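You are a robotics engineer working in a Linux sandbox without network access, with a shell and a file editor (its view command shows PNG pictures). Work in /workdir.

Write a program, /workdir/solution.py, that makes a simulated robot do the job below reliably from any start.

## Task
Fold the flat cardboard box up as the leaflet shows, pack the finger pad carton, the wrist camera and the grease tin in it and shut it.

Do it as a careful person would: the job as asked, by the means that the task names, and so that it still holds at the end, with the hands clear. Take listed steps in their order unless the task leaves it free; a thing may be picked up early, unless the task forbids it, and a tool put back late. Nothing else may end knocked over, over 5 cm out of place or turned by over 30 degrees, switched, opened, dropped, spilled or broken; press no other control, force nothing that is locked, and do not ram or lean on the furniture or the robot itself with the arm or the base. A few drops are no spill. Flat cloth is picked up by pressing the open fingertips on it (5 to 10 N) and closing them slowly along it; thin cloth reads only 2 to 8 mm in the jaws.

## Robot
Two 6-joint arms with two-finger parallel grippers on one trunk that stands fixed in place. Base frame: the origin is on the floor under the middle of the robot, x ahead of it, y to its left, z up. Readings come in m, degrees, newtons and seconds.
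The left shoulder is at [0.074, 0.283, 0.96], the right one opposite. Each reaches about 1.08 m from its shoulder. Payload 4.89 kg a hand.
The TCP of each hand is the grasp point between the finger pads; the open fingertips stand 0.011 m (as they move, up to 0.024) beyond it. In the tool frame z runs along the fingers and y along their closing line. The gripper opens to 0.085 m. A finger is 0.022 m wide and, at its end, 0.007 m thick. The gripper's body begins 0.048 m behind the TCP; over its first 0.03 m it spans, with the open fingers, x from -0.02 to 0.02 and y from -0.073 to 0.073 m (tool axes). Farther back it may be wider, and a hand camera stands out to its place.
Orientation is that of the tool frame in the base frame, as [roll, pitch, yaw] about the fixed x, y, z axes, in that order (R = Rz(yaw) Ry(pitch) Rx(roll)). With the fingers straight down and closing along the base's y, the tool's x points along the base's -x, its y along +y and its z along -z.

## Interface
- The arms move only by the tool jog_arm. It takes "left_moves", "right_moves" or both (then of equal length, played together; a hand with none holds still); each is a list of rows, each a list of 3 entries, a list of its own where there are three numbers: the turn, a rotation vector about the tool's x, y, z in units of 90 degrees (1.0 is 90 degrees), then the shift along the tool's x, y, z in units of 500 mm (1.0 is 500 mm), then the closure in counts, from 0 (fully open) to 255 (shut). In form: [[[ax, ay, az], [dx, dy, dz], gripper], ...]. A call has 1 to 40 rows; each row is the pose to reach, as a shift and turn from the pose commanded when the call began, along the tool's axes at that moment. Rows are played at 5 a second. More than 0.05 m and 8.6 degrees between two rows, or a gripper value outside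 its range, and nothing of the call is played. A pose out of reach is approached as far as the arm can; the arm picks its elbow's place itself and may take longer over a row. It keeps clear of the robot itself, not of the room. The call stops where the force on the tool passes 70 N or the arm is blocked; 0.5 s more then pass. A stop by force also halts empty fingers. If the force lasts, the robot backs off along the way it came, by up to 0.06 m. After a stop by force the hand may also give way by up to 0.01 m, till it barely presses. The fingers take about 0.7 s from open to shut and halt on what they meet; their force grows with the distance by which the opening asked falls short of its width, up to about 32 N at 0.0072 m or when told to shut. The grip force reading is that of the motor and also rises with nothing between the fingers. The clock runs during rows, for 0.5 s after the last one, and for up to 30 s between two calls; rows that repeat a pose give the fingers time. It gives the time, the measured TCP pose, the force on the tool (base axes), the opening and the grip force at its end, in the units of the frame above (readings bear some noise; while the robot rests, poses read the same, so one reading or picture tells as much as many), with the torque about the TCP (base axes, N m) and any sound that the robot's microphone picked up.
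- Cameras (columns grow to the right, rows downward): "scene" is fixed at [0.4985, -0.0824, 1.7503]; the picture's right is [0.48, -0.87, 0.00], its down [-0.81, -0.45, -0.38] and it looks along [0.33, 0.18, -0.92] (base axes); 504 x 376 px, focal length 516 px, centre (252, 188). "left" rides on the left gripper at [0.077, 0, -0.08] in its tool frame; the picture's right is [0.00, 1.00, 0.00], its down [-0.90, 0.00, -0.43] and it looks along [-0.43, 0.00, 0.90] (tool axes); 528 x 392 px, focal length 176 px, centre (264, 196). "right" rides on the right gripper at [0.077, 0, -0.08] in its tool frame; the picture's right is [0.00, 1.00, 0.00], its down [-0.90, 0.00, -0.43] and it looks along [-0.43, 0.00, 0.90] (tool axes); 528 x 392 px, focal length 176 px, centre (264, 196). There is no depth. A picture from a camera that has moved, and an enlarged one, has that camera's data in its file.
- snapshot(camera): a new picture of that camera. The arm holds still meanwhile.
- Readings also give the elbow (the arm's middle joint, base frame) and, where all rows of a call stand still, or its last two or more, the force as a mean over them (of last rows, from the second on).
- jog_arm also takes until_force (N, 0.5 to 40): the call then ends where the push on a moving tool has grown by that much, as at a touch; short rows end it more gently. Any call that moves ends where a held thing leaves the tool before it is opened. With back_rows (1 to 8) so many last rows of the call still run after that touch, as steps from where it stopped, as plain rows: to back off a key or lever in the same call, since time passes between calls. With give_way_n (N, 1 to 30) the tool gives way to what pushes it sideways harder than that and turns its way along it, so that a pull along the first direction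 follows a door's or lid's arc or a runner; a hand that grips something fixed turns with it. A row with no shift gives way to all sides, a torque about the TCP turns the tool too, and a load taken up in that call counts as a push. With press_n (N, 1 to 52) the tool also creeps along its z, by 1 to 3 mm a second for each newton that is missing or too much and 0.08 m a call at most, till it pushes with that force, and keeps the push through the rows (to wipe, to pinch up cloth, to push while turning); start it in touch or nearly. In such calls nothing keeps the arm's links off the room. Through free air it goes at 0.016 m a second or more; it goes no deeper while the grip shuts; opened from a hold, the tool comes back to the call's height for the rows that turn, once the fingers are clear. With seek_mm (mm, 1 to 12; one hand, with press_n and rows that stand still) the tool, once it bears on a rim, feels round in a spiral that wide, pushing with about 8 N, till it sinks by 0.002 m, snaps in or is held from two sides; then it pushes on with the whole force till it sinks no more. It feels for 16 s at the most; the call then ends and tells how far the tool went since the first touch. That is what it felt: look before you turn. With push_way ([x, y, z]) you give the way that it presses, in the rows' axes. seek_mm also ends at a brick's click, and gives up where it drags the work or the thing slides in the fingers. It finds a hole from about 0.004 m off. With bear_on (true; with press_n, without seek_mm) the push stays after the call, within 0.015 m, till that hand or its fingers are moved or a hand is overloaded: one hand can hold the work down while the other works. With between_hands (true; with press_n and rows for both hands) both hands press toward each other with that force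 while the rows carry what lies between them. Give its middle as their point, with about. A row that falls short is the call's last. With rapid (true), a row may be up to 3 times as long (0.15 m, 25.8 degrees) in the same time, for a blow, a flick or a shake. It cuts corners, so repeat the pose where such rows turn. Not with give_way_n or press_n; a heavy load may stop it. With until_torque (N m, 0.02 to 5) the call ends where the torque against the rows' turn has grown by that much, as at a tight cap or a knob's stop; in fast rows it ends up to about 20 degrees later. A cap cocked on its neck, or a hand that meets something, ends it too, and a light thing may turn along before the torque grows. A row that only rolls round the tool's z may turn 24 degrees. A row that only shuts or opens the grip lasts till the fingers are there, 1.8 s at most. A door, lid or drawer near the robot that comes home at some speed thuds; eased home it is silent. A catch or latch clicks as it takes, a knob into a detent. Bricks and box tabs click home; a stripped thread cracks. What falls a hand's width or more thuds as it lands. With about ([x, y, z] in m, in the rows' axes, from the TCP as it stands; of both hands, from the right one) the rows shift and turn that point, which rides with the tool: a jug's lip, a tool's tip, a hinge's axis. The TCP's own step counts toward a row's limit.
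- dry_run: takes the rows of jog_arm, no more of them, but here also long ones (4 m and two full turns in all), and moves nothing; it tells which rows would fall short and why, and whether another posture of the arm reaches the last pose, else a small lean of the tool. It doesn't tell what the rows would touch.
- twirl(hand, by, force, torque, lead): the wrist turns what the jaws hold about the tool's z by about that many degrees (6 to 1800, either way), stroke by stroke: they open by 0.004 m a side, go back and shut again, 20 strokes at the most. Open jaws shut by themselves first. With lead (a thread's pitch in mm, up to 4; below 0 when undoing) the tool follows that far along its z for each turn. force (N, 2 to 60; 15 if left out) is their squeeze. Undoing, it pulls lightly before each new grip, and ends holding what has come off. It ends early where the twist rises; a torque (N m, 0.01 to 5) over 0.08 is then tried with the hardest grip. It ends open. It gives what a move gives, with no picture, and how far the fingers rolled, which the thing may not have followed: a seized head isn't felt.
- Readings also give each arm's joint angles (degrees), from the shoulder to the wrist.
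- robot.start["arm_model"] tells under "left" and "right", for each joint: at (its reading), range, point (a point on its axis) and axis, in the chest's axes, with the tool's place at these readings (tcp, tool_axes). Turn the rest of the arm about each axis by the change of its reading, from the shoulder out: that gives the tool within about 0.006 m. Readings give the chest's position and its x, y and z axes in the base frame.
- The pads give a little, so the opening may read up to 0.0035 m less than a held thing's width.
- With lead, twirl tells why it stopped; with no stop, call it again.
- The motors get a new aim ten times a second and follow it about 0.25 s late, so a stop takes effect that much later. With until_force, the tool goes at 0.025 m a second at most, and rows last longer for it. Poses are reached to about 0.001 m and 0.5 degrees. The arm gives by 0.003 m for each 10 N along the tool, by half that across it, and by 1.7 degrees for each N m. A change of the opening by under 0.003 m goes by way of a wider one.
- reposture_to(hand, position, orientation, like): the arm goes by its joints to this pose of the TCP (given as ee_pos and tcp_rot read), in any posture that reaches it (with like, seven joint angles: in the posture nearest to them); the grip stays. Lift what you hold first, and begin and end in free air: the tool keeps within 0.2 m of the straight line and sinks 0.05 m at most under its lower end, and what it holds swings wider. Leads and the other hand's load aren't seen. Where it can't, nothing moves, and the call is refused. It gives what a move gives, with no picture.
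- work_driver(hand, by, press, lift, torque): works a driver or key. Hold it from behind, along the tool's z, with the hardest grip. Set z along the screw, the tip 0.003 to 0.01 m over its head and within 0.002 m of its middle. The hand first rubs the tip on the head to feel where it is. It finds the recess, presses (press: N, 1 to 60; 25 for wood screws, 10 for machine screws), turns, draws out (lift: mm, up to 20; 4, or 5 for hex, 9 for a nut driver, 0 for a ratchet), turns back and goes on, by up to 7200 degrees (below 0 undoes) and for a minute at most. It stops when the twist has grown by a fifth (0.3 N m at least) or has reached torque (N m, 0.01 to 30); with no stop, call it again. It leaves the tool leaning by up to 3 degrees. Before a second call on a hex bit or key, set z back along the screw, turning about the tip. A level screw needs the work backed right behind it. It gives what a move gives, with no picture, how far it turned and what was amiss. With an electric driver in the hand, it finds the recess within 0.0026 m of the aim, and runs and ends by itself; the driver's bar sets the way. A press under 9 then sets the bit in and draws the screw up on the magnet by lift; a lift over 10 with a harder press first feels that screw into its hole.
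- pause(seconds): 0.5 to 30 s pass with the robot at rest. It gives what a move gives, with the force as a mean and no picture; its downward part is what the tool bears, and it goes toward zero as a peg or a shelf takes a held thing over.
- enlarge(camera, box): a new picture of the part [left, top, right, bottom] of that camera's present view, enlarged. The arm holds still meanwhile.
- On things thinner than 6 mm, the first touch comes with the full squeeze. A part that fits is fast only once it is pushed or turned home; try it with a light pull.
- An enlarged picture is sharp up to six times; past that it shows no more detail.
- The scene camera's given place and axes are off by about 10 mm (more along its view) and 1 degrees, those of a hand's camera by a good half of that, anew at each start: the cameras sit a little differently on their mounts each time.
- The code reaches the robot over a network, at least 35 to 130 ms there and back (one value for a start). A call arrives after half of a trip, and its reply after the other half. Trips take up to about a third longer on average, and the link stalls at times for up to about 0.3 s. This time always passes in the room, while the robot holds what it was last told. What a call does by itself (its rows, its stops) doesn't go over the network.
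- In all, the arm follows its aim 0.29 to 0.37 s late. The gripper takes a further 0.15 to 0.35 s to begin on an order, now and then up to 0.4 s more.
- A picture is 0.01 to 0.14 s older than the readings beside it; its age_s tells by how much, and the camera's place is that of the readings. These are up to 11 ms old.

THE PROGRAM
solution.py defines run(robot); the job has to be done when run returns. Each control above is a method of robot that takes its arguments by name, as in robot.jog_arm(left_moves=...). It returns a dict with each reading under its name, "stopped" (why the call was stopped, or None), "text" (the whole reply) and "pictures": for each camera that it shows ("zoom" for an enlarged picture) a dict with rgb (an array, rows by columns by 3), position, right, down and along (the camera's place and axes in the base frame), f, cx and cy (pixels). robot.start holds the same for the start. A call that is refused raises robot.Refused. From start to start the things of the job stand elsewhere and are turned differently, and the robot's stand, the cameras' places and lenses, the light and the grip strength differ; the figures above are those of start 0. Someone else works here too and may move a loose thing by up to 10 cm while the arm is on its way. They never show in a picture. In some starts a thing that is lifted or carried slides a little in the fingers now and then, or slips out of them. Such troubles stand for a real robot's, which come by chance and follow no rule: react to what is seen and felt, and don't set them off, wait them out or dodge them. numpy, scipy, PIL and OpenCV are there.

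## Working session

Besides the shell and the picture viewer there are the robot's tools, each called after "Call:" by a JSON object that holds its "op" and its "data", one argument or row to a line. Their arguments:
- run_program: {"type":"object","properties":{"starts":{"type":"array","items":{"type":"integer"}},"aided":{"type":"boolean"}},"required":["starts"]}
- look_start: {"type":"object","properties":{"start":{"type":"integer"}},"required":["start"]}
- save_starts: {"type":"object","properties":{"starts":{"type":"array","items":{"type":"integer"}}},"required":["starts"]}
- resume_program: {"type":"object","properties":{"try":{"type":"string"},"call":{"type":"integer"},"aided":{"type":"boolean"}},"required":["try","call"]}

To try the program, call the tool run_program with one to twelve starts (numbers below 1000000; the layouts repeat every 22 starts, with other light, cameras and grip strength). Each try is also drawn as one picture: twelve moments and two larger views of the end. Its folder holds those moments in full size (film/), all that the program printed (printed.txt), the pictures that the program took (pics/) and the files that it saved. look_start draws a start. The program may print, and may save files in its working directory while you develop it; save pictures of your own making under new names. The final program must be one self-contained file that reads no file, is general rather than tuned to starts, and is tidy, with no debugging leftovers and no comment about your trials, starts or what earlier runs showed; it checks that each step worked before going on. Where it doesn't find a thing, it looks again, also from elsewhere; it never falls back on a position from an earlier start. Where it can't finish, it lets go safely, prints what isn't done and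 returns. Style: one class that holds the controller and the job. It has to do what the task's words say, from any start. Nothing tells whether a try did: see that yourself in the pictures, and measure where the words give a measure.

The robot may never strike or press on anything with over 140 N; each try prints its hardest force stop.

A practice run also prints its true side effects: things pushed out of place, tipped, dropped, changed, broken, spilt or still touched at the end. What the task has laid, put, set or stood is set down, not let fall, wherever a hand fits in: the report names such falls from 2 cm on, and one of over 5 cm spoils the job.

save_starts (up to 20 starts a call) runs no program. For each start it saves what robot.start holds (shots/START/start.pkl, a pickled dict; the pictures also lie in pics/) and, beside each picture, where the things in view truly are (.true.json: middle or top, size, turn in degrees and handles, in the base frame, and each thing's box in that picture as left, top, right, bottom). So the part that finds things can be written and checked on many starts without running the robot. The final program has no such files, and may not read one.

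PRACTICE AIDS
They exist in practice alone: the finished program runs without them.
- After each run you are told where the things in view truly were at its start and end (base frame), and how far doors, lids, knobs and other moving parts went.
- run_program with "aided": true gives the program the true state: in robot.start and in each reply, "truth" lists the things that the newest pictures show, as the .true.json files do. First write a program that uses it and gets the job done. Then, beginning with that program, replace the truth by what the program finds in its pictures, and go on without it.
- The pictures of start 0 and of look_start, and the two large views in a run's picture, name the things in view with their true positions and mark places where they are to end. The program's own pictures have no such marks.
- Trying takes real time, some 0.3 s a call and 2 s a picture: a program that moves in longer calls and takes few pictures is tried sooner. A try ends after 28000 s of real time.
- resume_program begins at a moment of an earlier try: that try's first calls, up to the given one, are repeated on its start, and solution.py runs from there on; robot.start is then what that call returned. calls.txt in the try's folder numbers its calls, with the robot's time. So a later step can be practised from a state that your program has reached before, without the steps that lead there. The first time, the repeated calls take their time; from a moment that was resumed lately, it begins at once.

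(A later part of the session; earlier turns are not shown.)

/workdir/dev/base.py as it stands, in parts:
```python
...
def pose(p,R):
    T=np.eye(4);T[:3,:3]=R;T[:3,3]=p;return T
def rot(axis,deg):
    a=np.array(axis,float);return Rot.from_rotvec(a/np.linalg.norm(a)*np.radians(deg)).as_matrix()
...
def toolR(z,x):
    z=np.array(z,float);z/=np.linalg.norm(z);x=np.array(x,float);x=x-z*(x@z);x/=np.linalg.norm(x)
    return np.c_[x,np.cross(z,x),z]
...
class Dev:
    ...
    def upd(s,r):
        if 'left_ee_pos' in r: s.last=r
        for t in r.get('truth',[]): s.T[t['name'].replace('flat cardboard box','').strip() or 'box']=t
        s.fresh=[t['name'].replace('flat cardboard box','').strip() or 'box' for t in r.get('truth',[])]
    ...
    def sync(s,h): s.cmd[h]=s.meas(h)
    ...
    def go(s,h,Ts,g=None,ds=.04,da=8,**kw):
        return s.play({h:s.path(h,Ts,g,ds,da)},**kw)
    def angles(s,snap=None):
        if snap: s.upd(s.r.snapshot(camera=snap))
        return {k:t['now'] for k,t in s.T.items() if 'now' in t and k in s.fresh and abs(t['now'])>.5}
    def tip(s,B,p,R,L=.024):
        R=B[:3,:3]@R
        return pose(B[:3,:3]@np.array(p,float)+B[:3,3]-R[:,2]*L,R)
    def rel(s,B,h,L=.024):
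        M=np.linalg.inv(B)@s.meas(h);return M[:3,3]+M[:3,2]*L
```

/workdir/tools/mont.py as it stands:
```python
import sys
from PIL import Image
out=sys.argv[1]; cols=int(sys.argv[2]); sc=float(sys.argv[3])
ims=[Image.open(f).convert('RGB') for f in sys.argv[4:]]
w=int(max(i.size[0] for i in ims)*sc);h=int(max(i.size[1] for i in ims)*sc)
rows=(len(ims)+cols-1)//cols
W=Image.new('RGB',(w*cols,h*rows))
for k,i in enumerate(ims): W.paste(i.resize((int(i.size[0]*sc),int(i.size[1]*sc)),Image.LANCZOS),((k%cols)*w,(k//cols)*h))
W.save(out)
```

Call:
{"op": "run_program", "data": {
  "starts": [10],
  "aided": true
}}

```text
start 10: the program ran to its end; ended at 40 s after 28 calls; force stops 0; side effects: spares mailer is still touched; picture: runs/004_start10/film.png
truly, at the start (base frame, m): flat cardboard box middle [0.609, 0.026, 0.741], turned 28.0 degrees; finger pad carton middle [0.864, -0.046, 0.75], turned 57.0 degrees; flat cardboard box inside top [0.608, 0.027, 0.743], turned 28.0 degrees; wrist camera middle [0.811, -0.28, 0.749], turned -41.0 degrees; grease tin middle [0.99, -0.06, 0.749], turned -11.0 degrees; flat cardboard box lid middle [0.504, 0.221, 0.741], turned to 0.0 degrees (shut 90.0, open 0.0); flat cardboard box back wall middle [0.556, 0.125, 0.741], turned to -0.0 degrees (shut 90.0, open 0.0); flat cardboard box right lid wing middle [0.598, 0.275, 0.741], turned to 0.0 degrees (shut 90.0, open 0.0); flat cardboard box left lid wing middle [0.408, 0.173, 0.741], turned to 0.0 degrees (shut 90.0, open 0.0); flat cardboard box lid flap middle [0.455, 0.312, 0.741], turned to 0.0 degrees (shut 90.0, open 0.0); flat cardboard box right back ear middle [0.66, 0.181, 0.741], turned to 0.0 degrees (shut 90.0, open 0.0);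 flat cardboard box left back ear middle [0.452, 0.069, 0.741], turned to 0.0 degrees (shut 90.0, open 0.0); flat cardboard box right side middle [0.713, 0.082, 0.741], turned to 0.0 degrees (shut 90.0, open 0.0); flat cardboard box left side middle [0.505, -0.03, 0.741], turned to -0.0 degrees (shut 90.0, open 0.0); flat cardboard box left front ear middle [0.559, -0.129, 0.741], turned to -0.0 degrees (shut 90.0, open 0.0); flat cardboard box inner wall middle [0.691, -0.126, 0.741], turned to 0.0 degrees (shut 90.0, open 0.0)
truly, at the end (base frame, m): flat cardboard box middle [0.61, 0.026, 0.741], turned 28.0 degrees; finger pad carton middle [0.864, -0.046, 0.75], turned 57.0 degrees; flat cardboard box inside top [0.609, 0.027, 0.743], turned 28.0 degrees; wrist camera middle [0.811, -0.28, 0.749], turned -41.0 degrees; grease tin middle [0.99, -0.06, 0.749], turned -11.0 degrees; flat cardboard box back wall middle [0.556, 0.126, 0.741], turned to 0.1 degrees (shut 90.0, open 0.0); flat cardboard box left side middle [0.506, -0.03, 0.742], turned to 0.7 degrees (shut 90.0, open 0.0); flat cardboard box right back ear middle [0.66, 0.181, 0.742], turned to 0.1 degrees (shut 90.0, open 0.0); flat cardboard box left front ear middle [0.559, -0.129, 0.742], turned to -0.0 degrees (shut 90.0, open 0.0); flat cardboard box right side middle [0.714, 0.082, 0.742], turned to 0.1 degrees (shut 90.0, open 0.0); flat cardboard box left back ear middle [0.453, 0.069, 0.742], turned to 0.1 degrees (shut 90.0, open 0.0); flat cardboard box lid middle [0.505, 0.221, 0.742], turned to -0.1 degrees (shut 90.0, open 0.0); flat cardboard box front wall middle [0.664, -0.074, 0.742], turned to -0.0 degrees (shut 90.0, open 0.0); flat cardboard box right lid wing middle [0.598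, 0.275, 0.742], turned to 0.0 degrees (shut 90.0, open 0.0); flat cardboard box right front ear middle [0.767, -0.017, 0.742], turned to -0.0 degrees (shut 90.0, open 0.0); flat cardboard box wall top middle [0.678, -0.1, 0.742], turned to -0.0 degrees (shut 90.0, open 0.0)
truly, parts that move: flat cardboard box lid turns from 90 (shut) to 0 (open) degrees: 0 at the start, -0.1 to 0 on the way, -0.1 at the end; flat cardboard box back wall turns from 90 (shut) to 0 (open) degrees: -0 at the start, -0 to 0.1 on the way, 0.1 at the end; flat cardboard box right lid wing turns from 90 (shut) to 0 (open) degrees: 0 at the start, 0 to 0 on the way, 0 at the end; flat cardboard box left lid wing turns from 90 (shut) to 0 (open) degrees: 0 at the start, 0 to 0 on the way, -0 at the end; flat cardboard box lid flap turns from 90 (shut) to 0 (open) degrees: 0 at the start, 0 to 0 on the way, 0 at the end; flat cardboard box right back ear turns from 90 (shut) to 0 (open) degrees: 0 at the start, 0 to 0.1 on the way, 0.1 at the end; flat cardboard box left back ear turns from 90 (shut) to 0 (open) degrees: 0 at the start, 0 to 0.1 on the way, 0.1 at the end; flat cardboard box right side turns from 90 (shut) to 0 (open) degrees: 0 at the start, 0 to 0.1 on the way, 0.1 at the end
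.3
right_joint angles: [6.9, 9.4, 0.0, 106.7, 116.1, 90.2, -111.0]
right_elbow: [0.1264, -0.4057, 1.3783]
left joints allow a turn about the tool's z of: [130.0, -210.0]
chest position: [0.0001, -0.0, 0.96]
chest axes: [[1.0, 0.0, 0.0], [0.0, 1.0, 0.0], [0.0, 0.0, 1.0]]
stopped in row 9 (left hand): the force on the tool changed by as much as was asked; the commanded pose now lies on the row's line, as far along as the tool got
[0.0289 0.06   0.0027]
time: 8.0
left_ee_pos: [0.6064, 0.0927, 0.7663]
left_tcp_rot: [-179.9, 0.2, 118.0]
left_ft_force: [-4.8, -0.8, 19.4]
left_mean force: [-4.1, -0.46, 16.89]
left_still pressing with: 20
left_ft_torque: [0.01, 0.11, 0.01]
left_opening: 0.0
left_grip_force: 23.3
left_joint angles: [18.7, 37.4, 0.0, 100.2, 137.6, 89.8, -43.3]
left_elbow: [0.3027, 0.3327, 1.299]
right_ee_pos: [0.5612, -0.225, 0.9645]
right_tcp_rot: [179.9, -0.2, -62.1]
right_ft_force: [-0.7, 0.5, -0.3]
right_mean force: [0.11, 0.05, 0.22]
right_ft_torque: [0.0, -0.02, -0.04]
right_opening: 0.0
right_grip_force: 26.8
right_joint angles: [6.9, 9.4, 0.0, 106.7, 116.1, 90.2, -111.0]
right_elbow: [0.1264, -0.4057, 1.3783]
left joints allow a turn about the tool's z of: [130.0, -210.0]
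chest position: [-0.0003, -0.0001, 0.96]
chest axes: [[1.0, 0.0, 0.0005], [0.0, 1.0, 0.0001], [-0.0005, -0.0001, 1.0]]
[0.029  0.06   0.0023]
[-0.1588 -0.0391  0.0102]
[-0.161  -0.0403 -0.0047] [-0.2 -0.3 -0.3]
[-0.1607 -0.0403 -0.0035] [-0.3 -0.5 -0.4]
STOP stopped in row 14 (right hand): the force on the tool changed by as much as was asked; the commanded pose now lies on the row's line, as far along as the tool got
[-0.1498 -0.0402 -0.0028] [-0.2179  0.2291  2.4   ]
L 0.05129642148105604
3 [-0.1498 -0.0404 -0.0018] [-2.2823 -0.0323 -1.    ] {'left side': 1.0} [0.609, 0.026, 0.741]
6 [-0.1495 -0.0403  0.0021] [-3.0412  0.0314 -1.9   ] {'left side': 5.0} [0.609, 0.026, 0.741]
10 [-0.1481 -0.0402  0.0053] [ 1.0595 -0.5634  0.1   ] {'left side': 0.7} [0.61, 0.026, 0.741]
15 [-0.1473 -0.0403  0.0096] [ 0.2593 -0.3644 -0.4   ] {'left side': 0.7} [0.61, 0.026, 0.741]
20 [-0.1463 -0.0393  0.0141] [ 0.4471 -0.0112  0.3   ] {'left side': 0.7} [0.61, 0.026, 0.741]
30 [-0.1424 -0.0392  0.0218] [ 0.1598 -0.7645  0.1   ] {'left side': 0.7} [0.61, 0.026, 0.741]
40 [-0.1369 -0.0404  0.0299] [ 0.6594 -0.4639 -0.8   ] {'left side': 0.7} [0.61, 0.026, 0.741]
50 [-0.1313 -0.041   0.0365] [ 0.6594 -0.4639  0.2   ] {'left side': 0.7} [0.61, 0.026, 0.741]
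{'left side': 0.7}
{'left side': 0.7}
```

```bash
cd /workdir; head -c 3500 runs/004_start10/printed.txt; ls runs/004_start10/pics | head -30; cat runs/004_start10/calls.txt | cut -c1-200 | head -12
```

```text
[[ 0.8829 -0.4695  0.      0.609 ]
 [ 0.4695  0.8829  0.      0.026 ]
 [ 0.      0.      1.      0.74  ]
 [ 0.      0.      0.      1.    ]]
time: 3.8
left_ee_pos: [0.6098, 0.0918, 0.7807]
left_tcp_rot: [-179.9, 0.0, 118.0]
left_ft_force: [0.1, 0.6, -0.3]
left_ft_torque: [-0.02, -0.02, -0.03]
left_opening: 0.0
left_grip_force: 19.3
left_joint angles: [18.7, 36.3, 0.0, 99.2, 135.4, 89.9, -43.2]
left_elbow: [0.2982, 0.3345, 1.3047]
right_ee_pos: [0.5616, -0.2251, 0.9644]
right_tcp_rot: [179.9, -0.3, -62.0]
right_ft_force: [0.2, -0.1, 0.1]
right_ft_torque: [0.04, 0.01, -0.02]
right_opening: 0.0
right_grip_force: 26.8
right_joint angles: [7.0, 9.4, 0.0, 106.7, 116.1, 90.3, -111.1]
right_elbow: [0.1264, -0.4057, 1.3783]
left joints allow a turn about the tool's z of: [130.0, -210.0]
right joints allow a turn about the tool's z of: [280.0, -60.0]
chest position: [0.0001, -0.0, 0.96]
chest axes: [[1.0, 0.0, 0.0], [0.0, 1.0, 0.0], [0.0, 0.0, 1.0]]
dict_keys(['stopped', 'text', 'time', 'left_ee_pos', 'left_tcp_rot', 'left_ft_force', 'left_ft_torque', 'left_opening', 'left_grip_force', 'left_joint angles', 'left_elbow', 'right_ee_pos', 'right_tcp_rot', 'right_ft_force', 'right_ft_torque', 'right_opening', 'right_grip_force', 'right_joint angles', 'right_elbow', "left joints allow a turn about the tool's z of", "right joints allow a turn about the tool's z of", 'chest position', 'chest axes', 'truth', 'pictures']) dict_keys([])
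[0.0316 0.0577 0.0167] [-0.1598 -0.1996  0.2004]
STOP stopped in row 9 (left hand): the force on the tool changed by as much as was asked; the commanded pose now lies on the row's line, as far along as the tool got
time: 6.2
left_ee_pos: [0.6064, 0.0926, 0.7667]
left_tcp_rot: [-179.9, 0.0, 118.0]
left_ft_force: [0.1, 0.4, 0.6]
left_ft_torque: [0.0, 0.0, -0.01]
left_opening: 0.0
left_grip_force: 22.9
left_joint angles: [18.7, 37.4, 0.0, 100.1, 137.4, 89.9, -43.2]
left_elbow: [0.3027, 0.3327, 1.299]
right_ee_pos: [0.5615, -0.2251, 0.9644]
right_tcp_rot: [179.9, -0.2, -62.1]
right_ft_force: [-0.2, 0.2, -0.4]
right_ft_torque: [-0.05, 0.02, 0.01]
right_opening: 0.0
right_grip_force: 26.3
right_joint angles: [6.9, 9.4, 0.0, 106.7, 116.1, 90.2, -111.0]
right_elbow: [0.1264, -0.4057, 1.3783]
left joints allow a turn about the tool's z of: [130.0, -210.0]
chest position: [0.0001, -0.0, 0.96]
chest axes: [[1.0, 0.0, 0.0], [0.0, 1.0, 0.0], [0.0, 0.0, 1.0]]
stopped in row 9 (left hand): the force on the tool changed by as much as was asked; the commanded pose now lies on the row's line, as far along as the tool got
[0.0289 0.06   0.0027]
time: 8.0
left_ee_pos: [0.6064, 0.0927, 0.7663]
left_tcp_rot: [-179.9, 0.2, 118.0]
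left_ft_force: [-4.8, -0.8, 19.4]
left_mean force: [-4.1, -0.46, 16.89]
left_still pressing with: 20
left_ft_torque: [0.01, 0.11, 0.01]
left_opening: 0.0
left_grip_force: 23.3
left_joint angles: [18.7, 37.4, 0.0, 100.2, 137.6, 89.8, -43.3]
left_elbow: [0.3027, 0.3327, 1.299]
right_ee_pos: [0.5612, -0.225, 0.9645]
right_tcp_rot: [179.9, -0.2, -62.1]
right_ft_force: [-0.7, 0.5, -0.3]
right_mean force: [0.11, 0.05, 0.22]
right_ft_torque: [0.0, -0.02, -0.04]
right_opening: 0.0
right_grip_force: 26.8
right_joint angles: [6.9, 9.4, 0.0, 106.7, 116.1, 90.2, -111.0]
right_elbow: [0.1264, -0.4057, 1.3783]
left joints allow a turn about the tool's z of: [130.0, -210.0]
chest position: [-0.0003, -0.0001, 0.96]
chest axes: [[1.0, 0.0, 0.0005], [0.0, 1.0, 0.0001], [-0.0005, -0.0001, 1.0]]
[0.029  0.06   0.0023]
[-0.1588 -0.0391  0.01000_left.json
000_left.png
000_right.json
000_right.png
000_scene.json
000_scene.png
012_scene.json
012_scene.png
014_scene.json
014_scene.png
016_scene.json
016_scene.png
018_scene.json
018_scene.png
020_scene.json
020_scene.png
022_scene.json
022_scene.png
024_scene.json
024_scene.png
026_scene.json
026_scene.png
027_right.json
027_right.png
029_scene.json
029_scene.png
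032_scene.json
032_scene.png
1 3.8 s jog_arm
2 6.2 s jog_arm
3 8.0 s jog_arm
4 10.4 s jog_arm
5 12.8 s jog_arm
6 13.8 s jog_arm
7 17.2 s jog_arm
8 18.6 s jog_arm
9 18.7 s snapshot
10 20.1 s jog_arm
11 20.2 s snapshot
12 21.8 s jog_arm
```

View /workdir/runs/004_start10/film.png

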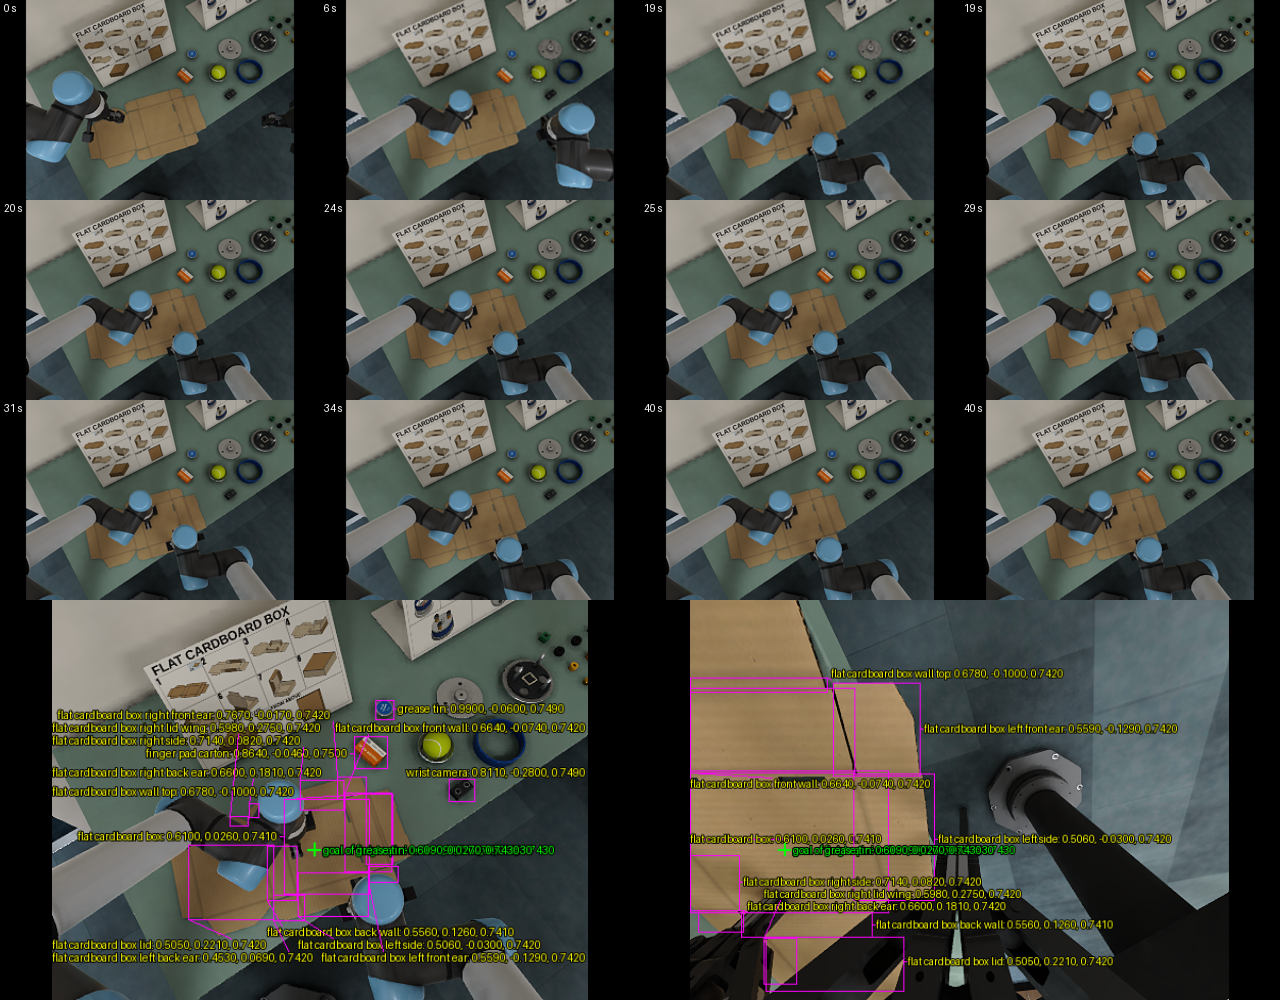

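```bash
cd /workdir; cat >> dev/base.py <<'E'
import builtins
_log=open('log.txt','w')
def print(*a): builtins.print(*a,file=_log,flush=True)
E
cat > dev/e2.py <<'E'
def run(robot):
    d=Dev(robot);B=pose([.609,.026,.74],rot(Z,28))
    Rr=toolR(-Z,-Y)
    d.go('right',[d.tip(B,[-.16,-.04,-.008],Rr)]);d.sync('right')
    Rt=rot(Y,-35)@Rr
    d.go('right',[d.tip(B,[-.16,-.04,-.008],Rt)]);d.sync('right')
    # upper inner tip corner as contact point
    def at(p,R): 
        T=d.tip(B,p,R);T[:3,3]-=T[:3,:3]@np.array([0,-.0065,0])*np.sign((R@np.array([0,-1,0]))[0]);return T
    def arc(a,r=.044):
        t=np.radians(a);return np.array([-.0915-r*np.cos(t)-.0015*np.sin(t),-.04,.0015+r*np.sin(t)-.0015*np.cos(t)])
    d.go('right',[at([-.15,-.04,-.004],Rt),at(arc(-3),Rt)],ds=.005)
    def rep(tag):
        d.upd(robot.pause(seconds=1));f=B[:3,:3].T@np.array(d.last['right_mean force'])
        print(tag,d.rel(B,'right'),f,d.angles('right'),d.T['box']['centre'],d.T['box']['tilt'])
    a0=-3
    for a in (4,8,15,30,45,60,40,30,20,75,90,70,60,50,40,105,120,100,80,60,135,120,100,80,60):
        d.go('right',[at(arc(x),Rt) for x in np.linspace(a0,a,int(abs(a-a0)/4)+2)[1:]]);a0=a
        rep(a)
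    for k in range(3):
        robot.pause(seconds=10);rep('wait')
E
cat dev/base.py dev/e2.py > solution.py
```

```text
(no output)
```

Call:
{"op": "resume_program", "data": {
  "try": "004_start10",
  "call": 5,
  "aided": true
}}

```text
start 10: the program ran to its end; ended at 147 s after 87 calls; force stops 0; side effects: spares mailer is still touched; picture: runs/005_start10/film.png
truly, at the start (base frame, m): flat cardboard box middle [0.609, 0.026, 0.741], turned 28.0 degrees; finger pad carton middle [0.864, -0.046, 0.75], turned 57.0 degrees; flat cardboard box inside top [0.608, 0.027, 0.743], turned 28.0 degrees; wrist camera middle [0.811, -0.28, 0.749], turned -41.0 degrees; grease tin middle [0.99, -0.06, 0.749], turned -11.0 degrees; flat cardboard box lid middle [0.504, 0.221, 0.741], turned to 0.0 degrees (shut 90.0, open 0.0); flat cardboard box back wall middle [0.556, 0.125, 0.741], turned to -0.0 degrees (shut 90.0, open 0.0); flat cardboard box right lid wing middle [0.598, 0.275, 0.741], turned to 0.0 degrees (shut 90.0, open 0.0); flat cardboard box left lid wing middle [0.408, 0.173, 0.741], turned to 0.0 degrees (shut 90.0, open 0.0); flat cardboard box lid flap middle [0.455, 0.312, 0.741], turned to 0.0 degrees (shut 90.0, open 0.0); flat cardboard box right back ear middle [0.66, 0.181, 0.741], turned to 0.0 degrees (shut 90.0, open 0.0); flat cardboard box left back ear middle [0.452, 0.069, 0.741], turned to 0.0 degrees (shut 90.0, open 0.0); flat cardboard box right side middle [0.713, 0.082, 0.741], turned to 0.0 degrees (shut 90.0, open 0.0); flat cardboard box left side middle [0.505, -0.03, 0.741], turned to -0.0 degrees (shut 90.0, open 0.0); flat cardboard box left front ear middle [0.559, -0.129, 0.741],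 turned to -0.0 degrees (shut 90.0, open 0.0); flat cardboard box inner wall middle [0.691, -0.126, 0.741], turned to 0.0 degrees (shut 90.0, open 0.0)
truly, at the end (base frame, m): flat cardboard box middle [0.613, 0.027, 0.741], turned 29.0 degrees; finger pad carton middle [0.864, -0.046, 0.75], turned 57.0 degrees; flat cardboard box inside top [0.612, 0.028, 0.743], turned 29.0 degrees; wrist camera middle [0.811, -0.28, 0.749], turned -41.0 degrees; grease tin middle [0.99, -0.06, 0.749], turned -11.0 degrees; flat cardboard box left side middle [0.525, -0.022, 0.767], turned to 71.0 degrees (shut 90.0, open 0.0); flat cardboard box back wall middle [0.557, 0.125, 0.741], turned to 0.1 degrees (shut 90.0, open 0.0); flat cardboard box left front ear middle [0.58, -0.121, 0.767], turned to -0.0 degrees (shut 90.0, open 0.0); flat cardboard box right back ear middle [0.661, 0.182, 0.742], turned to 0.1 degrees (shut 90.0, open 0.0); flat cardboard box right side middle [0.716, 0.084, 0.742], turned to 0.1 degrees (shut 90.0, open 0.0); flat cardboard box left back ear middle [0.47, 0.076, 0.767], turned to 0.0 degrees (shut 90.0, open 0.0); flat cardboard box lid middle [0.504, 0.22, 0.742], turned to -0.1 degrees (shut 90.0, open 0.0); flat cardboard box front wall middle [0.668, -0.072, 0.742], turned to -0.0 degrees (shut 90.0, open 0.0); flat cardboard box wall top middle [0.683, -0.098, 0.742], turned to -0.0 degrees (shut 90.0, open 0.0); flat cardboard box right lid wing middle [0.597, 0.275, 0.742], turned to 0.0 degrees (shut 90.0, open 0.0); flat cardboard box right front ear middle [0.771, -0.014, 0.742], turned to -0.0 degrees (shut 90.0, open 0.0)
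truly, parts that move: flat cardboard box lid turns from 90 (shut) to 0 (open) degrees: 0 at the start, -0.1 to 0 on the way, -0.1 at the end; flat cardboard box back wall turns from 90 (shut) to 0 (open) degrees: -0 at the start, -0 to 0.1 on the way, 0.1 at the end; flat cardboard box right lid wing turns from 90 (shut) to 0 (open) degrees: 0 at the start, 0 to 0 on the way, 0 at the end; flat cardboard box left lid wing turns from 90 (shut) to 0 (open) degrees: 0 at the start, 0 to 0 on the way, -0 at the end; flat cardboard box lid flap turns from 90 (shut) to 0 (open) degrees: 0 at the start, 0 to 0 on the way, 0 at the end; flat cardboard box right back ear turns from 90 (shut) to 0 (open) degrees: 0 at the start, 0 to 0.1 on the way, 0.1 at the end; flat cardboard box left back ear turns from 90 (shut) to 0 (open) degrees: 0 at the start, 0 to 0.1 on the way, 0 at the end; flat cardboard box right side turns from 90 (shut) to 0 (open) degrees: 0 at the start, 0 to 0.1 on the way, 0.1 at the end
```

```bash
cd /workdir; d=$(ls -d runs/* | tail -1); ls $d; cat $d/log.txt
```

```text
calls.txt
film
film.png
log.txt
pics
printed.txt
solution.py
4 [-0.1428 -0.0411 -0.0013] [-8.9034 -3.7942 -1.19  ] {'left side': 5.1} [0.612, 0.027, 0.741] 0
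8 [-0.1424 -0.041   0.0014] [-6.4077 -1.8481 -1.68  ] {'left side': 8.1} [0.612, 0.027, 0.741] 0
15 [-0.1413 -0.0412  0.0059] [-5.8841 -1.8433 -2.43  ] {'left side': 13.0} [0.612, 0.027, 0.741] 0
30 [-0.1377 -0.0407  0.0162] [-6.3727 -2.9539 -1.74  ] {'left side': 25.2} [0.612, 0.027, 0.741] 0
45 [-0.1314 -0.0408  0.0266] [-6.9663 -2.8988  0.1   ] {'left side': 38.3} [0.612, 0.027, 0.741] 0
60 [-0.1217 -0.0408  0.0363] [-6.3486 -1.098   1.72  ] {'left side': 53.4} [0.613, 0.027, 0.741] 0
40 [-0.1315 -0.0404  0.0249] [-1.4858 -0.5578 -0.19  ] {'left side': 37.4} [0.613, 0.027, 0.741] 0
30 [-0.1355 -0.0403  0.0192] [-2.3636 -1.3142  0.95  ] {'left side': 29.6} [0.613, 0.027, 0.741] 0
20 [-0.1389 -0.0404  0.0129] [-4.7275 -0.1366  2.5   ] {'left side': 22.1} [0.613, 0.027, 0.741] 0
75 [-0.1112 -0.0401  0.041 ] [-5.7291 -1.1896  3.12  ] {'left side': 66.4} [0.613, 0.027, 0.741] 0
90 [-0.0984 -0.0397  0.0443] [-4.4198 -1.0703  6.04  ] {'left side': 82.0} [0.613, 0.027, 0.741] 0
70 [-0.1133 -0.0401  0.0396] [-2.2701  0.9918  1.08  ] {'left side': 65.2} [0.613, 0.027, 0.741] 0
60 [-0.1198 -0.0402  0.0356] [-1.9086 -0.6501  0.95  ] {'left side': 55.3} [0.613, 0.027, 0.741] 0
50 [-0.1265 -0.0405  0.0306] [-0.3693 -0.0981 -0.3   ] {'left side': 45.7} [0.613, 0.027, 0.741] 0
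40 [-0.1318 -0.0403  0.0253] [-0.3757 -0.174   0.47  ] {'left side': 39.3} [0.613, 0.027, 0.741] 0
105 [-0.0869 -0.0394  0.0436] [-2.7781 -1.0712  4.9   ] {'left side': 96.5} [0.613, 0.027, 0.741] 0
120 [-0.0758 -0.039   0.0382] [-2.8784  0.1034  2.7   ] {'left side': 112.3} [0.613, 0.027, 0.741] 0
100 [-0.0904 -0.0393  0.0414] [-1.2201 -0.8463  0.57  ] {'left side': 93.6} [0.613, 0.027, 0.741] 0
80 [-0.1057 -0.0398  0.0409] [-0.9589 -0.4189 -0.34  ] {'left side': 76.6} [0.613, 0.027, 0.741] 0
60 [-0.1203 -0.0403  0.0358] [0.1082 0.0331 0.12  ] {'left side': 61.4} [0.613, 0.027, 0.741] 0
135 [-0.0661 -0.0399  0.0316] [-1.6066 -0.3803  3.22  ] {'left side': 127.8} [0.613, 0.027, 0.741] 0
120 [-0.0759 -0.0405  0.0368] [-1.9468 -1.1054  0.19  ] {'left side': 112.9} [0.613, 0.027, 0.741] 0
100 [-0.0895 -0.0407  0.0415] [-0.7389 -0.3886 -0.22  ] {'left side': 94.5} [0.613, 0.027, 0.741] 0
80 [-0.1055 -0.0399  0.0409] [-0.3075 -0.131  -0.17  ] {'left side': 76.9} [0.613, 0.027, 0.741] 0
60 [-0.1187 -0.0402  0.0352] [-0.0819  0.1228  0.    ] {'left side': 71.0} [0.613, 0.027, 0.741] 0
wait [-0.1187 -0.0402  0.0351] [ 0.0607 -0.0776  0.07  ] {'left side': 71.0} [0.613, 0.027, 0.741] 0
wait [-0.1187 -0.0402  0.0351] [-0.0276 -0.0306  0.03  ] {'left side': 71.0} [0.613, 0.027, 0.741] 0
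wait [-0.1187 -0.0402  0.0351] [0.1775 0.1208 0.02  ] {'left side': 71.0} [0.613, 0.027, 0.741] 0
```

```bash
cd /workdir; tail -3 runs/005_start10/calls.txt; cat > dev/e3.py <<'E'
def run(robot):
    d=Dev(robot);B=pose([.613,.027,.74],rot(Z,29))
    Rr=toolR(-Z,-Y)
    Rt=rot(Y,-20)@Rr
    def at(p,R,sg=1): 
        T=d.tip(B,p,R);T[:3,3]-=sg*T[:3,:3]@np.array([0,-.0065,0])*np.sign((R@np.array([0,-1,0]))[0]);return T
    def arc(a,r=.04,o=.002):
        t=np.radians(a);return np.array([-.0915-r*np.cos(t)-o*np.sin(t),-.04,.0015+r*np.sin(t)-o*np.cos(t)])
    d.go('right',[at(arc(40),Rt)],ds=.005)
    def rep(tag,t=1):
        d.upd(robot.pause(seconds=t));f=B[:3,:3].T@np.array(d.last['right_mean force'])
        print(tag,d.rel(B,'right'),f,d.angles('right'),d.T['box']['centre'],d.T['box']['tilt'])
    a0=40
    for a,t in ((90,1),(90,30),(40,1),(128,1),(128,30),(128,30),(40,1),(150,1),(40,1),(165,1),(50,1),(175,1),(60,1),(182,1),(60,1)):
        d.go('right',[at(arc(x),Rt) for x in np.linspace(a0,a,int(abs(a-a0)/5)+2)[1:]]);a0=a
        rep((a,t),t)
    Rt=Rr
    d.go('right',[at([-.12,-.04,.08],Rt),at([-.05,-.04,.08],Rt,-1),at(arc(140,o=-.002),Rt,-1)],ds=.01)
    a0=140
    for a,t in ((80,1),(140,1),(60,1),(140,1),(30,1),(140,1),(10,1),(140,1)):
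        d.go('right',[at(arc(x,o=-.002),Rt,-1) for x in np.linspace(a0,a,int(abs(a-a0)/5)+2)[1:]]);a0=a
        rep(('out',a,t),t)
E
cat dev/base.py dev/e3.py > solution.py
```

```text
90 145.1 s pause
91 146.8 s pause
92 146.9 s snapshot
```

Call:
{"op": "resume_program", "data": {
  "try": "005_start10",
  "call": 86,
  "aided": true
}}

```text
start 10: the program ran to its end; ended at 356 s after 71 calls; force stops 0; side effects: spares mailer is still touched; picture: runs/006_start10/film.png
truly, at the start (base frame, m): flat cardboard box middle [0.609, 0.026, 0.741], turned 28.0 degrees; finger pad carton middle [0.864, -0.046, 0.75], turned 57.0 degrees; flat cardboard box inside top [0.608, 0.027, 0.743], turned 28.0 degrees; wrist camera middle [0.811, -0.28, 0.749], turned -41.0 degrees; grease tin middle [0.99, -0.06, 0.749], turned -11.0 degrees; flat cardboard box lid middle [0.504, 0.221, 0.741], turned to 0.0 degrees (shut 90.0, open 0.0); flat cardboard box back wall middle [0.556, 0.125, 0.741], turned to -0.0 degrees (shut 90.0, open 0.0); flat cardboard box right lid wing middle [0.598, 0.275, 0.741], turned to 0.0 degrees (shut 90.0, open 0.0); flat cardboard box left lid wing middle [0.408, 0.173, 0.741], turned to 0.0 degrees (shut 90.0, open 0.0); flat cardboard box lid flap middle [0.455, 0.312, 0.741], turned to 0.0 degrees (shut 90.0, open 0.0); flat cardboard box right back ear middle [0.66, 0.181, 0.741], turned to 0.0 degrees (shut 90.0, open 0.0); flat cardboard box left back ear middle [0.452, 0.069, 0.741], turned to 0.0 degrees (shut 90.0, open 0.0); flat cardboard box right side middle [0.713, 0.082, 0.741], turned to 0.0 degrees (shut 90.0, open 0.0); flat cardboard box left side middle [0.505, -0.03, 0.741], turned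 to -0.0 degrees (shut 90.0, open 0.0); flat cardboard box left front ear middle [0.559, -0.129, 0.741], turned to -0.0 degrees (shut 90.0, open 0.0); flat cardboard box inner wall middle [0.691, -0.126, 0.741], turned to 0.0 degrees (shut 90.0, open 0.0)
truly, at the end (base frame, m): flat cardboard box middle [0.598, 0.017, 0.741], turned 28.0 degrees; finger pad carton middle [0.864, -0.046, 0.75], turned 57.0 degrees; flat cardboard box inside top [0.598, 0.019, 0.743], turned 28.0 degrees; wrist camera middle [0.811, -0.28, 0.749], turned -41.0 degrees; grease tin middle [0.99, -0.06, 0.749], turned -11.0 degrees; flat cardboard box back wall middle [0.544, 0.117, 0.741], turned to 0.1 degrees (shut 90.0, open 0.0); flat cardboard box left side middle [0.505, -0.033, 0.764], turned to 58.0 degrees (shut 90.0, open 0.0); flat cardboard box right back ear middle [0.649, 0.173, 0.742], turned to 0.8 degrees (shut 90.0, open 0.0); flat cardboard box front wall middle [0.652, -0.082, 0.742], turned to 0.7 degrees (shut 90.0, open 0.0); flat cardboard box right side middle [0.702, 0.074, 0.742], turned to 1.2 degrees (shut 90.0, open 0.0); flat cardboard box left front ear middle [0.544, -0.134, 0.755], turned to -33.9 degrees (shut 90.0, open 0.0); flat cardboard box wall top middle [0.666, -0.109, 0.742], turned to -0.0 degrees (shut 90.0, open 0.0); flat cardboard box inner wall middle [0.68, -0.134, 0.743], turned to -0.0 degrees (shut 90.0, open 0.0); flat cardboard box left back ear middle [0.45, 0.065, 0.762], turned to -6.6 degrees (shut 90.0, open 0.0); flat cardboard box lid middle [0.493, 0.212, 0.742], turned to -0.1 degrees (shut 90.0, open 0.0); flat cardboard box right lid wing middle [0.586, 0.266, 0.742], turned to 0.4 degrees (shut 90.0, open 0.0)
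truly, parts that move: flat cardboard box lid turns from 90 (shut) to 0 (open) degrees: 0 at the start, -0.2 to 0 on the way, -0.1 at the end; flat cardboard box back wall turns from 90 (shut) to 0 (open) degrees: -0 at the start, -1.2 to 0.7 on the way, 0.1 at the end; flat cardboard box right lid wing turns from 90 (shut) to 0 (open) degrees: 0 at the start, 0 to 0.4 on the way, 0.4 at the end; flat cardboard box left lid wing turns from 90 (shut) to 0 (open) degrees: 0 at the start, 0 to 0 on the way, -0 at the end; flat cardboard box lid flap turns from 90 (shut) to 0 (open) degrees: 0 at the start, 0 to 0 on the way, 0 at the end; flat cardboard box right back ear turns from 90 (shut) to 0 (open) degrees: 0 at the start, 0 to 0.8 on the way, 0.8 at the end; flat cardboard box left back ear turns from 90 (shut) to 0 (open) degrees: 0 at the start, -78.9 to 0.1 on the way, -6.6 at the end; flat cardboard box right side turns from 90 (shut) to 0 (open) degrees: 0 at the start, 0 to 1.8 on the way, 1.2 at the end
```

```bash
cd /workdir; d=$(ls -d runs/* | tail -1); cat $d/log.txt
```

```text
(90, 1) [-0.1006 -0.0404  0.0394] [-0.6691 -0.1551 -0.35  ] {'left side': 90.7} [0.613, 0.026, 0.741] 0
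(90, 30) [-0.1006 -0.0405  0.0395] [-0.8524 -0.3621 -0.25  ] {'left side': 90.7} [0.613, 0.026, 0.741] 0
(40, 1) [-0.1302 -0.0403  0.0231] [ 0.0378  0.0476 -0.07  ] {'left side': 70.9} [0.613, 0.026, 0.741] 0
(128, 1) [-0.0757 -0.0406  0.0331] [-1.8423  0.7811  2.38  ] {'left side': 122.7} [0.613, 0.026, 0.741] 0
(128, 30) [-0.0757 -0.0409  0.033 ] [-1.7865  0.3043  2.54  ] {'left side': 122.7} [0.613, 0.026, 0.741] 0
(128, 30) [-0.0757 -0.0409  0.0329] [-1.8092 -0.3349  2.24  ] {'left side': 122.7} [0.613, 0.026, 0.741] 0
(40, 1) [-0.1303 -0.0396  0.0241] [-0.0078  0.0272 -0.09  ] {'left side': 70.9} [0.613, 0.026, 0.741] 0
(150, 1) [-0.0657 -0.0395  0.0237] [-7.5002 -0.0615  6.88  ] {'left side': 142.1, 'left front ear': -16.0, 'left back ear': -16.0} [0.613, 0.026, 0.741] 0
(40, 1) [-0.1297 -0.0406  0.0238] [-0.0126  0.0184 -0.04  ] {'left side': 80.3, 'left front ear': -3.1, 'left back ear': -3.1} [0.613, 0.026, 0.741] 0
(165, 1) [-0.0607 -0.0393  0.016 ] [-6.8334  0.4607 12.9   ] {'left side': 156.7, 'left front ear': -63.9, 'left back ear': -63.9} [0.613, 0.026, 0.741] 0
(50, 1) [-0.125  -0.04    0.0287] [-0.0835 -0.0681  0.07  ] {'left side': 88.4, 'left front ear': -29.9, 'left back ear': -29.8} [0.613, 0.026, 0.741] 0
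(175, 1) [-0.0592 -0.0403  0.0136] [-8.4299 -1.9244 20.7   ] {'left side': 160.8, 'left front ear': -77.3, 'left back ear': -77.2} [0.613, 0.026, 0.741] 0
(60, 1) [-0.1197 -0.0401  0.0326] [-0.0156  0.0544 -0.12  ] {'left side': 93.5, 'left front ear': -40.0, 'left back ear': -40.0} [0.613, 0.026, 0.741] 0
(182, 1) [-0.0598 -0.0399  0.0125] [-12.9632  -1.5839  31.04  ] {'left side': 161.5, 'left front ear': -78.8, 'left back ear': -78.8} [0.614, 0.026, 0.741] 0
(60, 1) [-0.1196 -0.0402  0.0325] [-0.1952 -0.0633  0.03  ] {'left side': 95.6, 'left front ear': -43.5, 'left back ear': -43.5} [0.613, 0.026, 0.741] 0
('out', 80, 1) [-0.0883 -0.0405  0.0434] [ 7.9283 -0.7131  2.51  ] {'left side': 77.9, 'left front ear': -43.5, 'right side': 0.9, 'left back ear': -42.6} [0.612, 0.025, 0.743] 1
('out', 140, 1) [-0.0539 -0.0398  0.026 ] [0.0746 0.1759 0.01  ] {'left side': 83.1, 'left front ear': -43.5, 'right side': 0.9, 'left back ear': -42.4} [0.612, 0.025, 0.741] 0
('out', 60, 1) [-0.0978 -0.0423  0.0445] [13.0658 -4.1097 11.76  ] {'left side': 68.6, 'back wall': -1.2, 'left front ear': -43.5, 'right side': 1.7, 'left back ear': -40.4, 'front wall': 1.0} [0.611, 0.024, 0.745] 2
('out', 140, 1) [-0.0542 -0.0404  0.0257] [ 0.0078 -0.0272 -0.1   ] {'left side': 82.9, 'left front ear': -43.5, 'right side': 1.4, 'left back ear': -40.1, 'front wall': 1.0} [0.611, 0.024, 0.741] 0
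('out', 30, 1) [-0.1187 -0.0396  0.0247] [1.4628 0.927  4.07  ] {'left side': 50.0, 'left front ear': -38.8, 'right side': 1.2, 'left back ear': -4.3, 'front wall': 0.8} [0.599, 0.018, 0.742] 0
('out', 140, 1) [-0.0537 -0.0402  0.0257] [-0.0679 -0.1224 -0.15  ] {'left side': 75.4, 'left front ear': -37.5, 'right side': 1.2, 'left back ear': -17.3, 'front wall': 0.7} [0.6, 0.018, 0.741] 0
('out', 10, 1) [-0.1238 -0.0398  0.0135] [0.3482 2.5053 6.7   ] {'left side': 29.2, 'left front ear': -20.8, 'right back ear': 0.8, 'right side': 1.2, 'left back ear': -1.6, 'front wall': 0.7} [0.598, 0.017, 0.742] 0
('out', 140, 1) [-0.0546 -0.04    0.0253] [ 0.0973 -0.1339 -0.23  ] {'left side': 58.0, 'left front ear': -33.9, 'right back ear': 0.8, 'right side': 1.2, 'left back ear': -6.6, 'front wall': 0.7} [0.598, 0.017, 0.741] 0
```

```bash
cd /workdir
cat > tools/top.py <<'E'
import json,pickle,numpy as np,cv2
def topview(p,B,x0,x1,y0,y1,res,z=.743):
    xs=np.arange(x0,x1,res);ys=np.arange(y1,y0,-res);gx,gy=np.meshgrid(xs,ys)
    P=np.stack([gx,gy,0*gx],-1)@B[:3,:3].T+B[:3,3];P[...,2]=z
    D=P-np.array(p['position']);w=D@np.array(p['along'])
    u=D@np.array(p['right'])/w*p['f']+p['cx'];v=D@np.array(p['down'])/w*p['f']+p['cy']
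    return cv2.remap(p['rgb'],(u-.5).astype('f4'),(v-.5).astype('f4'),cv2.INTER_CUBIC)
def truth(s):
    T={}
    for c in('scene','left','right'):
        for t in json.load(open(f'/workdir/shots/{s}/pics/000_{c}.true.json'))['things']: T[t['name']]=t
    return T
if __name__=='__main__':
    ims=[]
    for s in range(20):
        st=pickle.load(open(f'shots/{s}/start.pkl','rb'))
        im=topview(st['pictures']['scene'],np.eye(4),-.05,1.3,-.85,.75,.004).copy()
        f=lambda x,y:(int((x+.05)/.004),int((.75-y)/.004))
        for y in(.42,-.42):
            cv2.circle(im,f(.06,y),4,(255,0,0),-1);cv2.circle(im,f(.06,y),int(.92/.004),(255,255,0),1)
        cv2.circle(im,f(0,0),4,(255,0,255),-1)
        im=np.ascontiguousarray(np.rot90(im));cv2.putText(im,str(s),(5,20),0,.7,(255,255,255),2);ims.append(im)
    cv2.imwrite('/tmp/a.png',np.vstack([np.hstack(ims[i*5:i*5+5]) for i in range(4)])[...,::-1])
E
python3 tools/top.py
```

```text
(no output)
```

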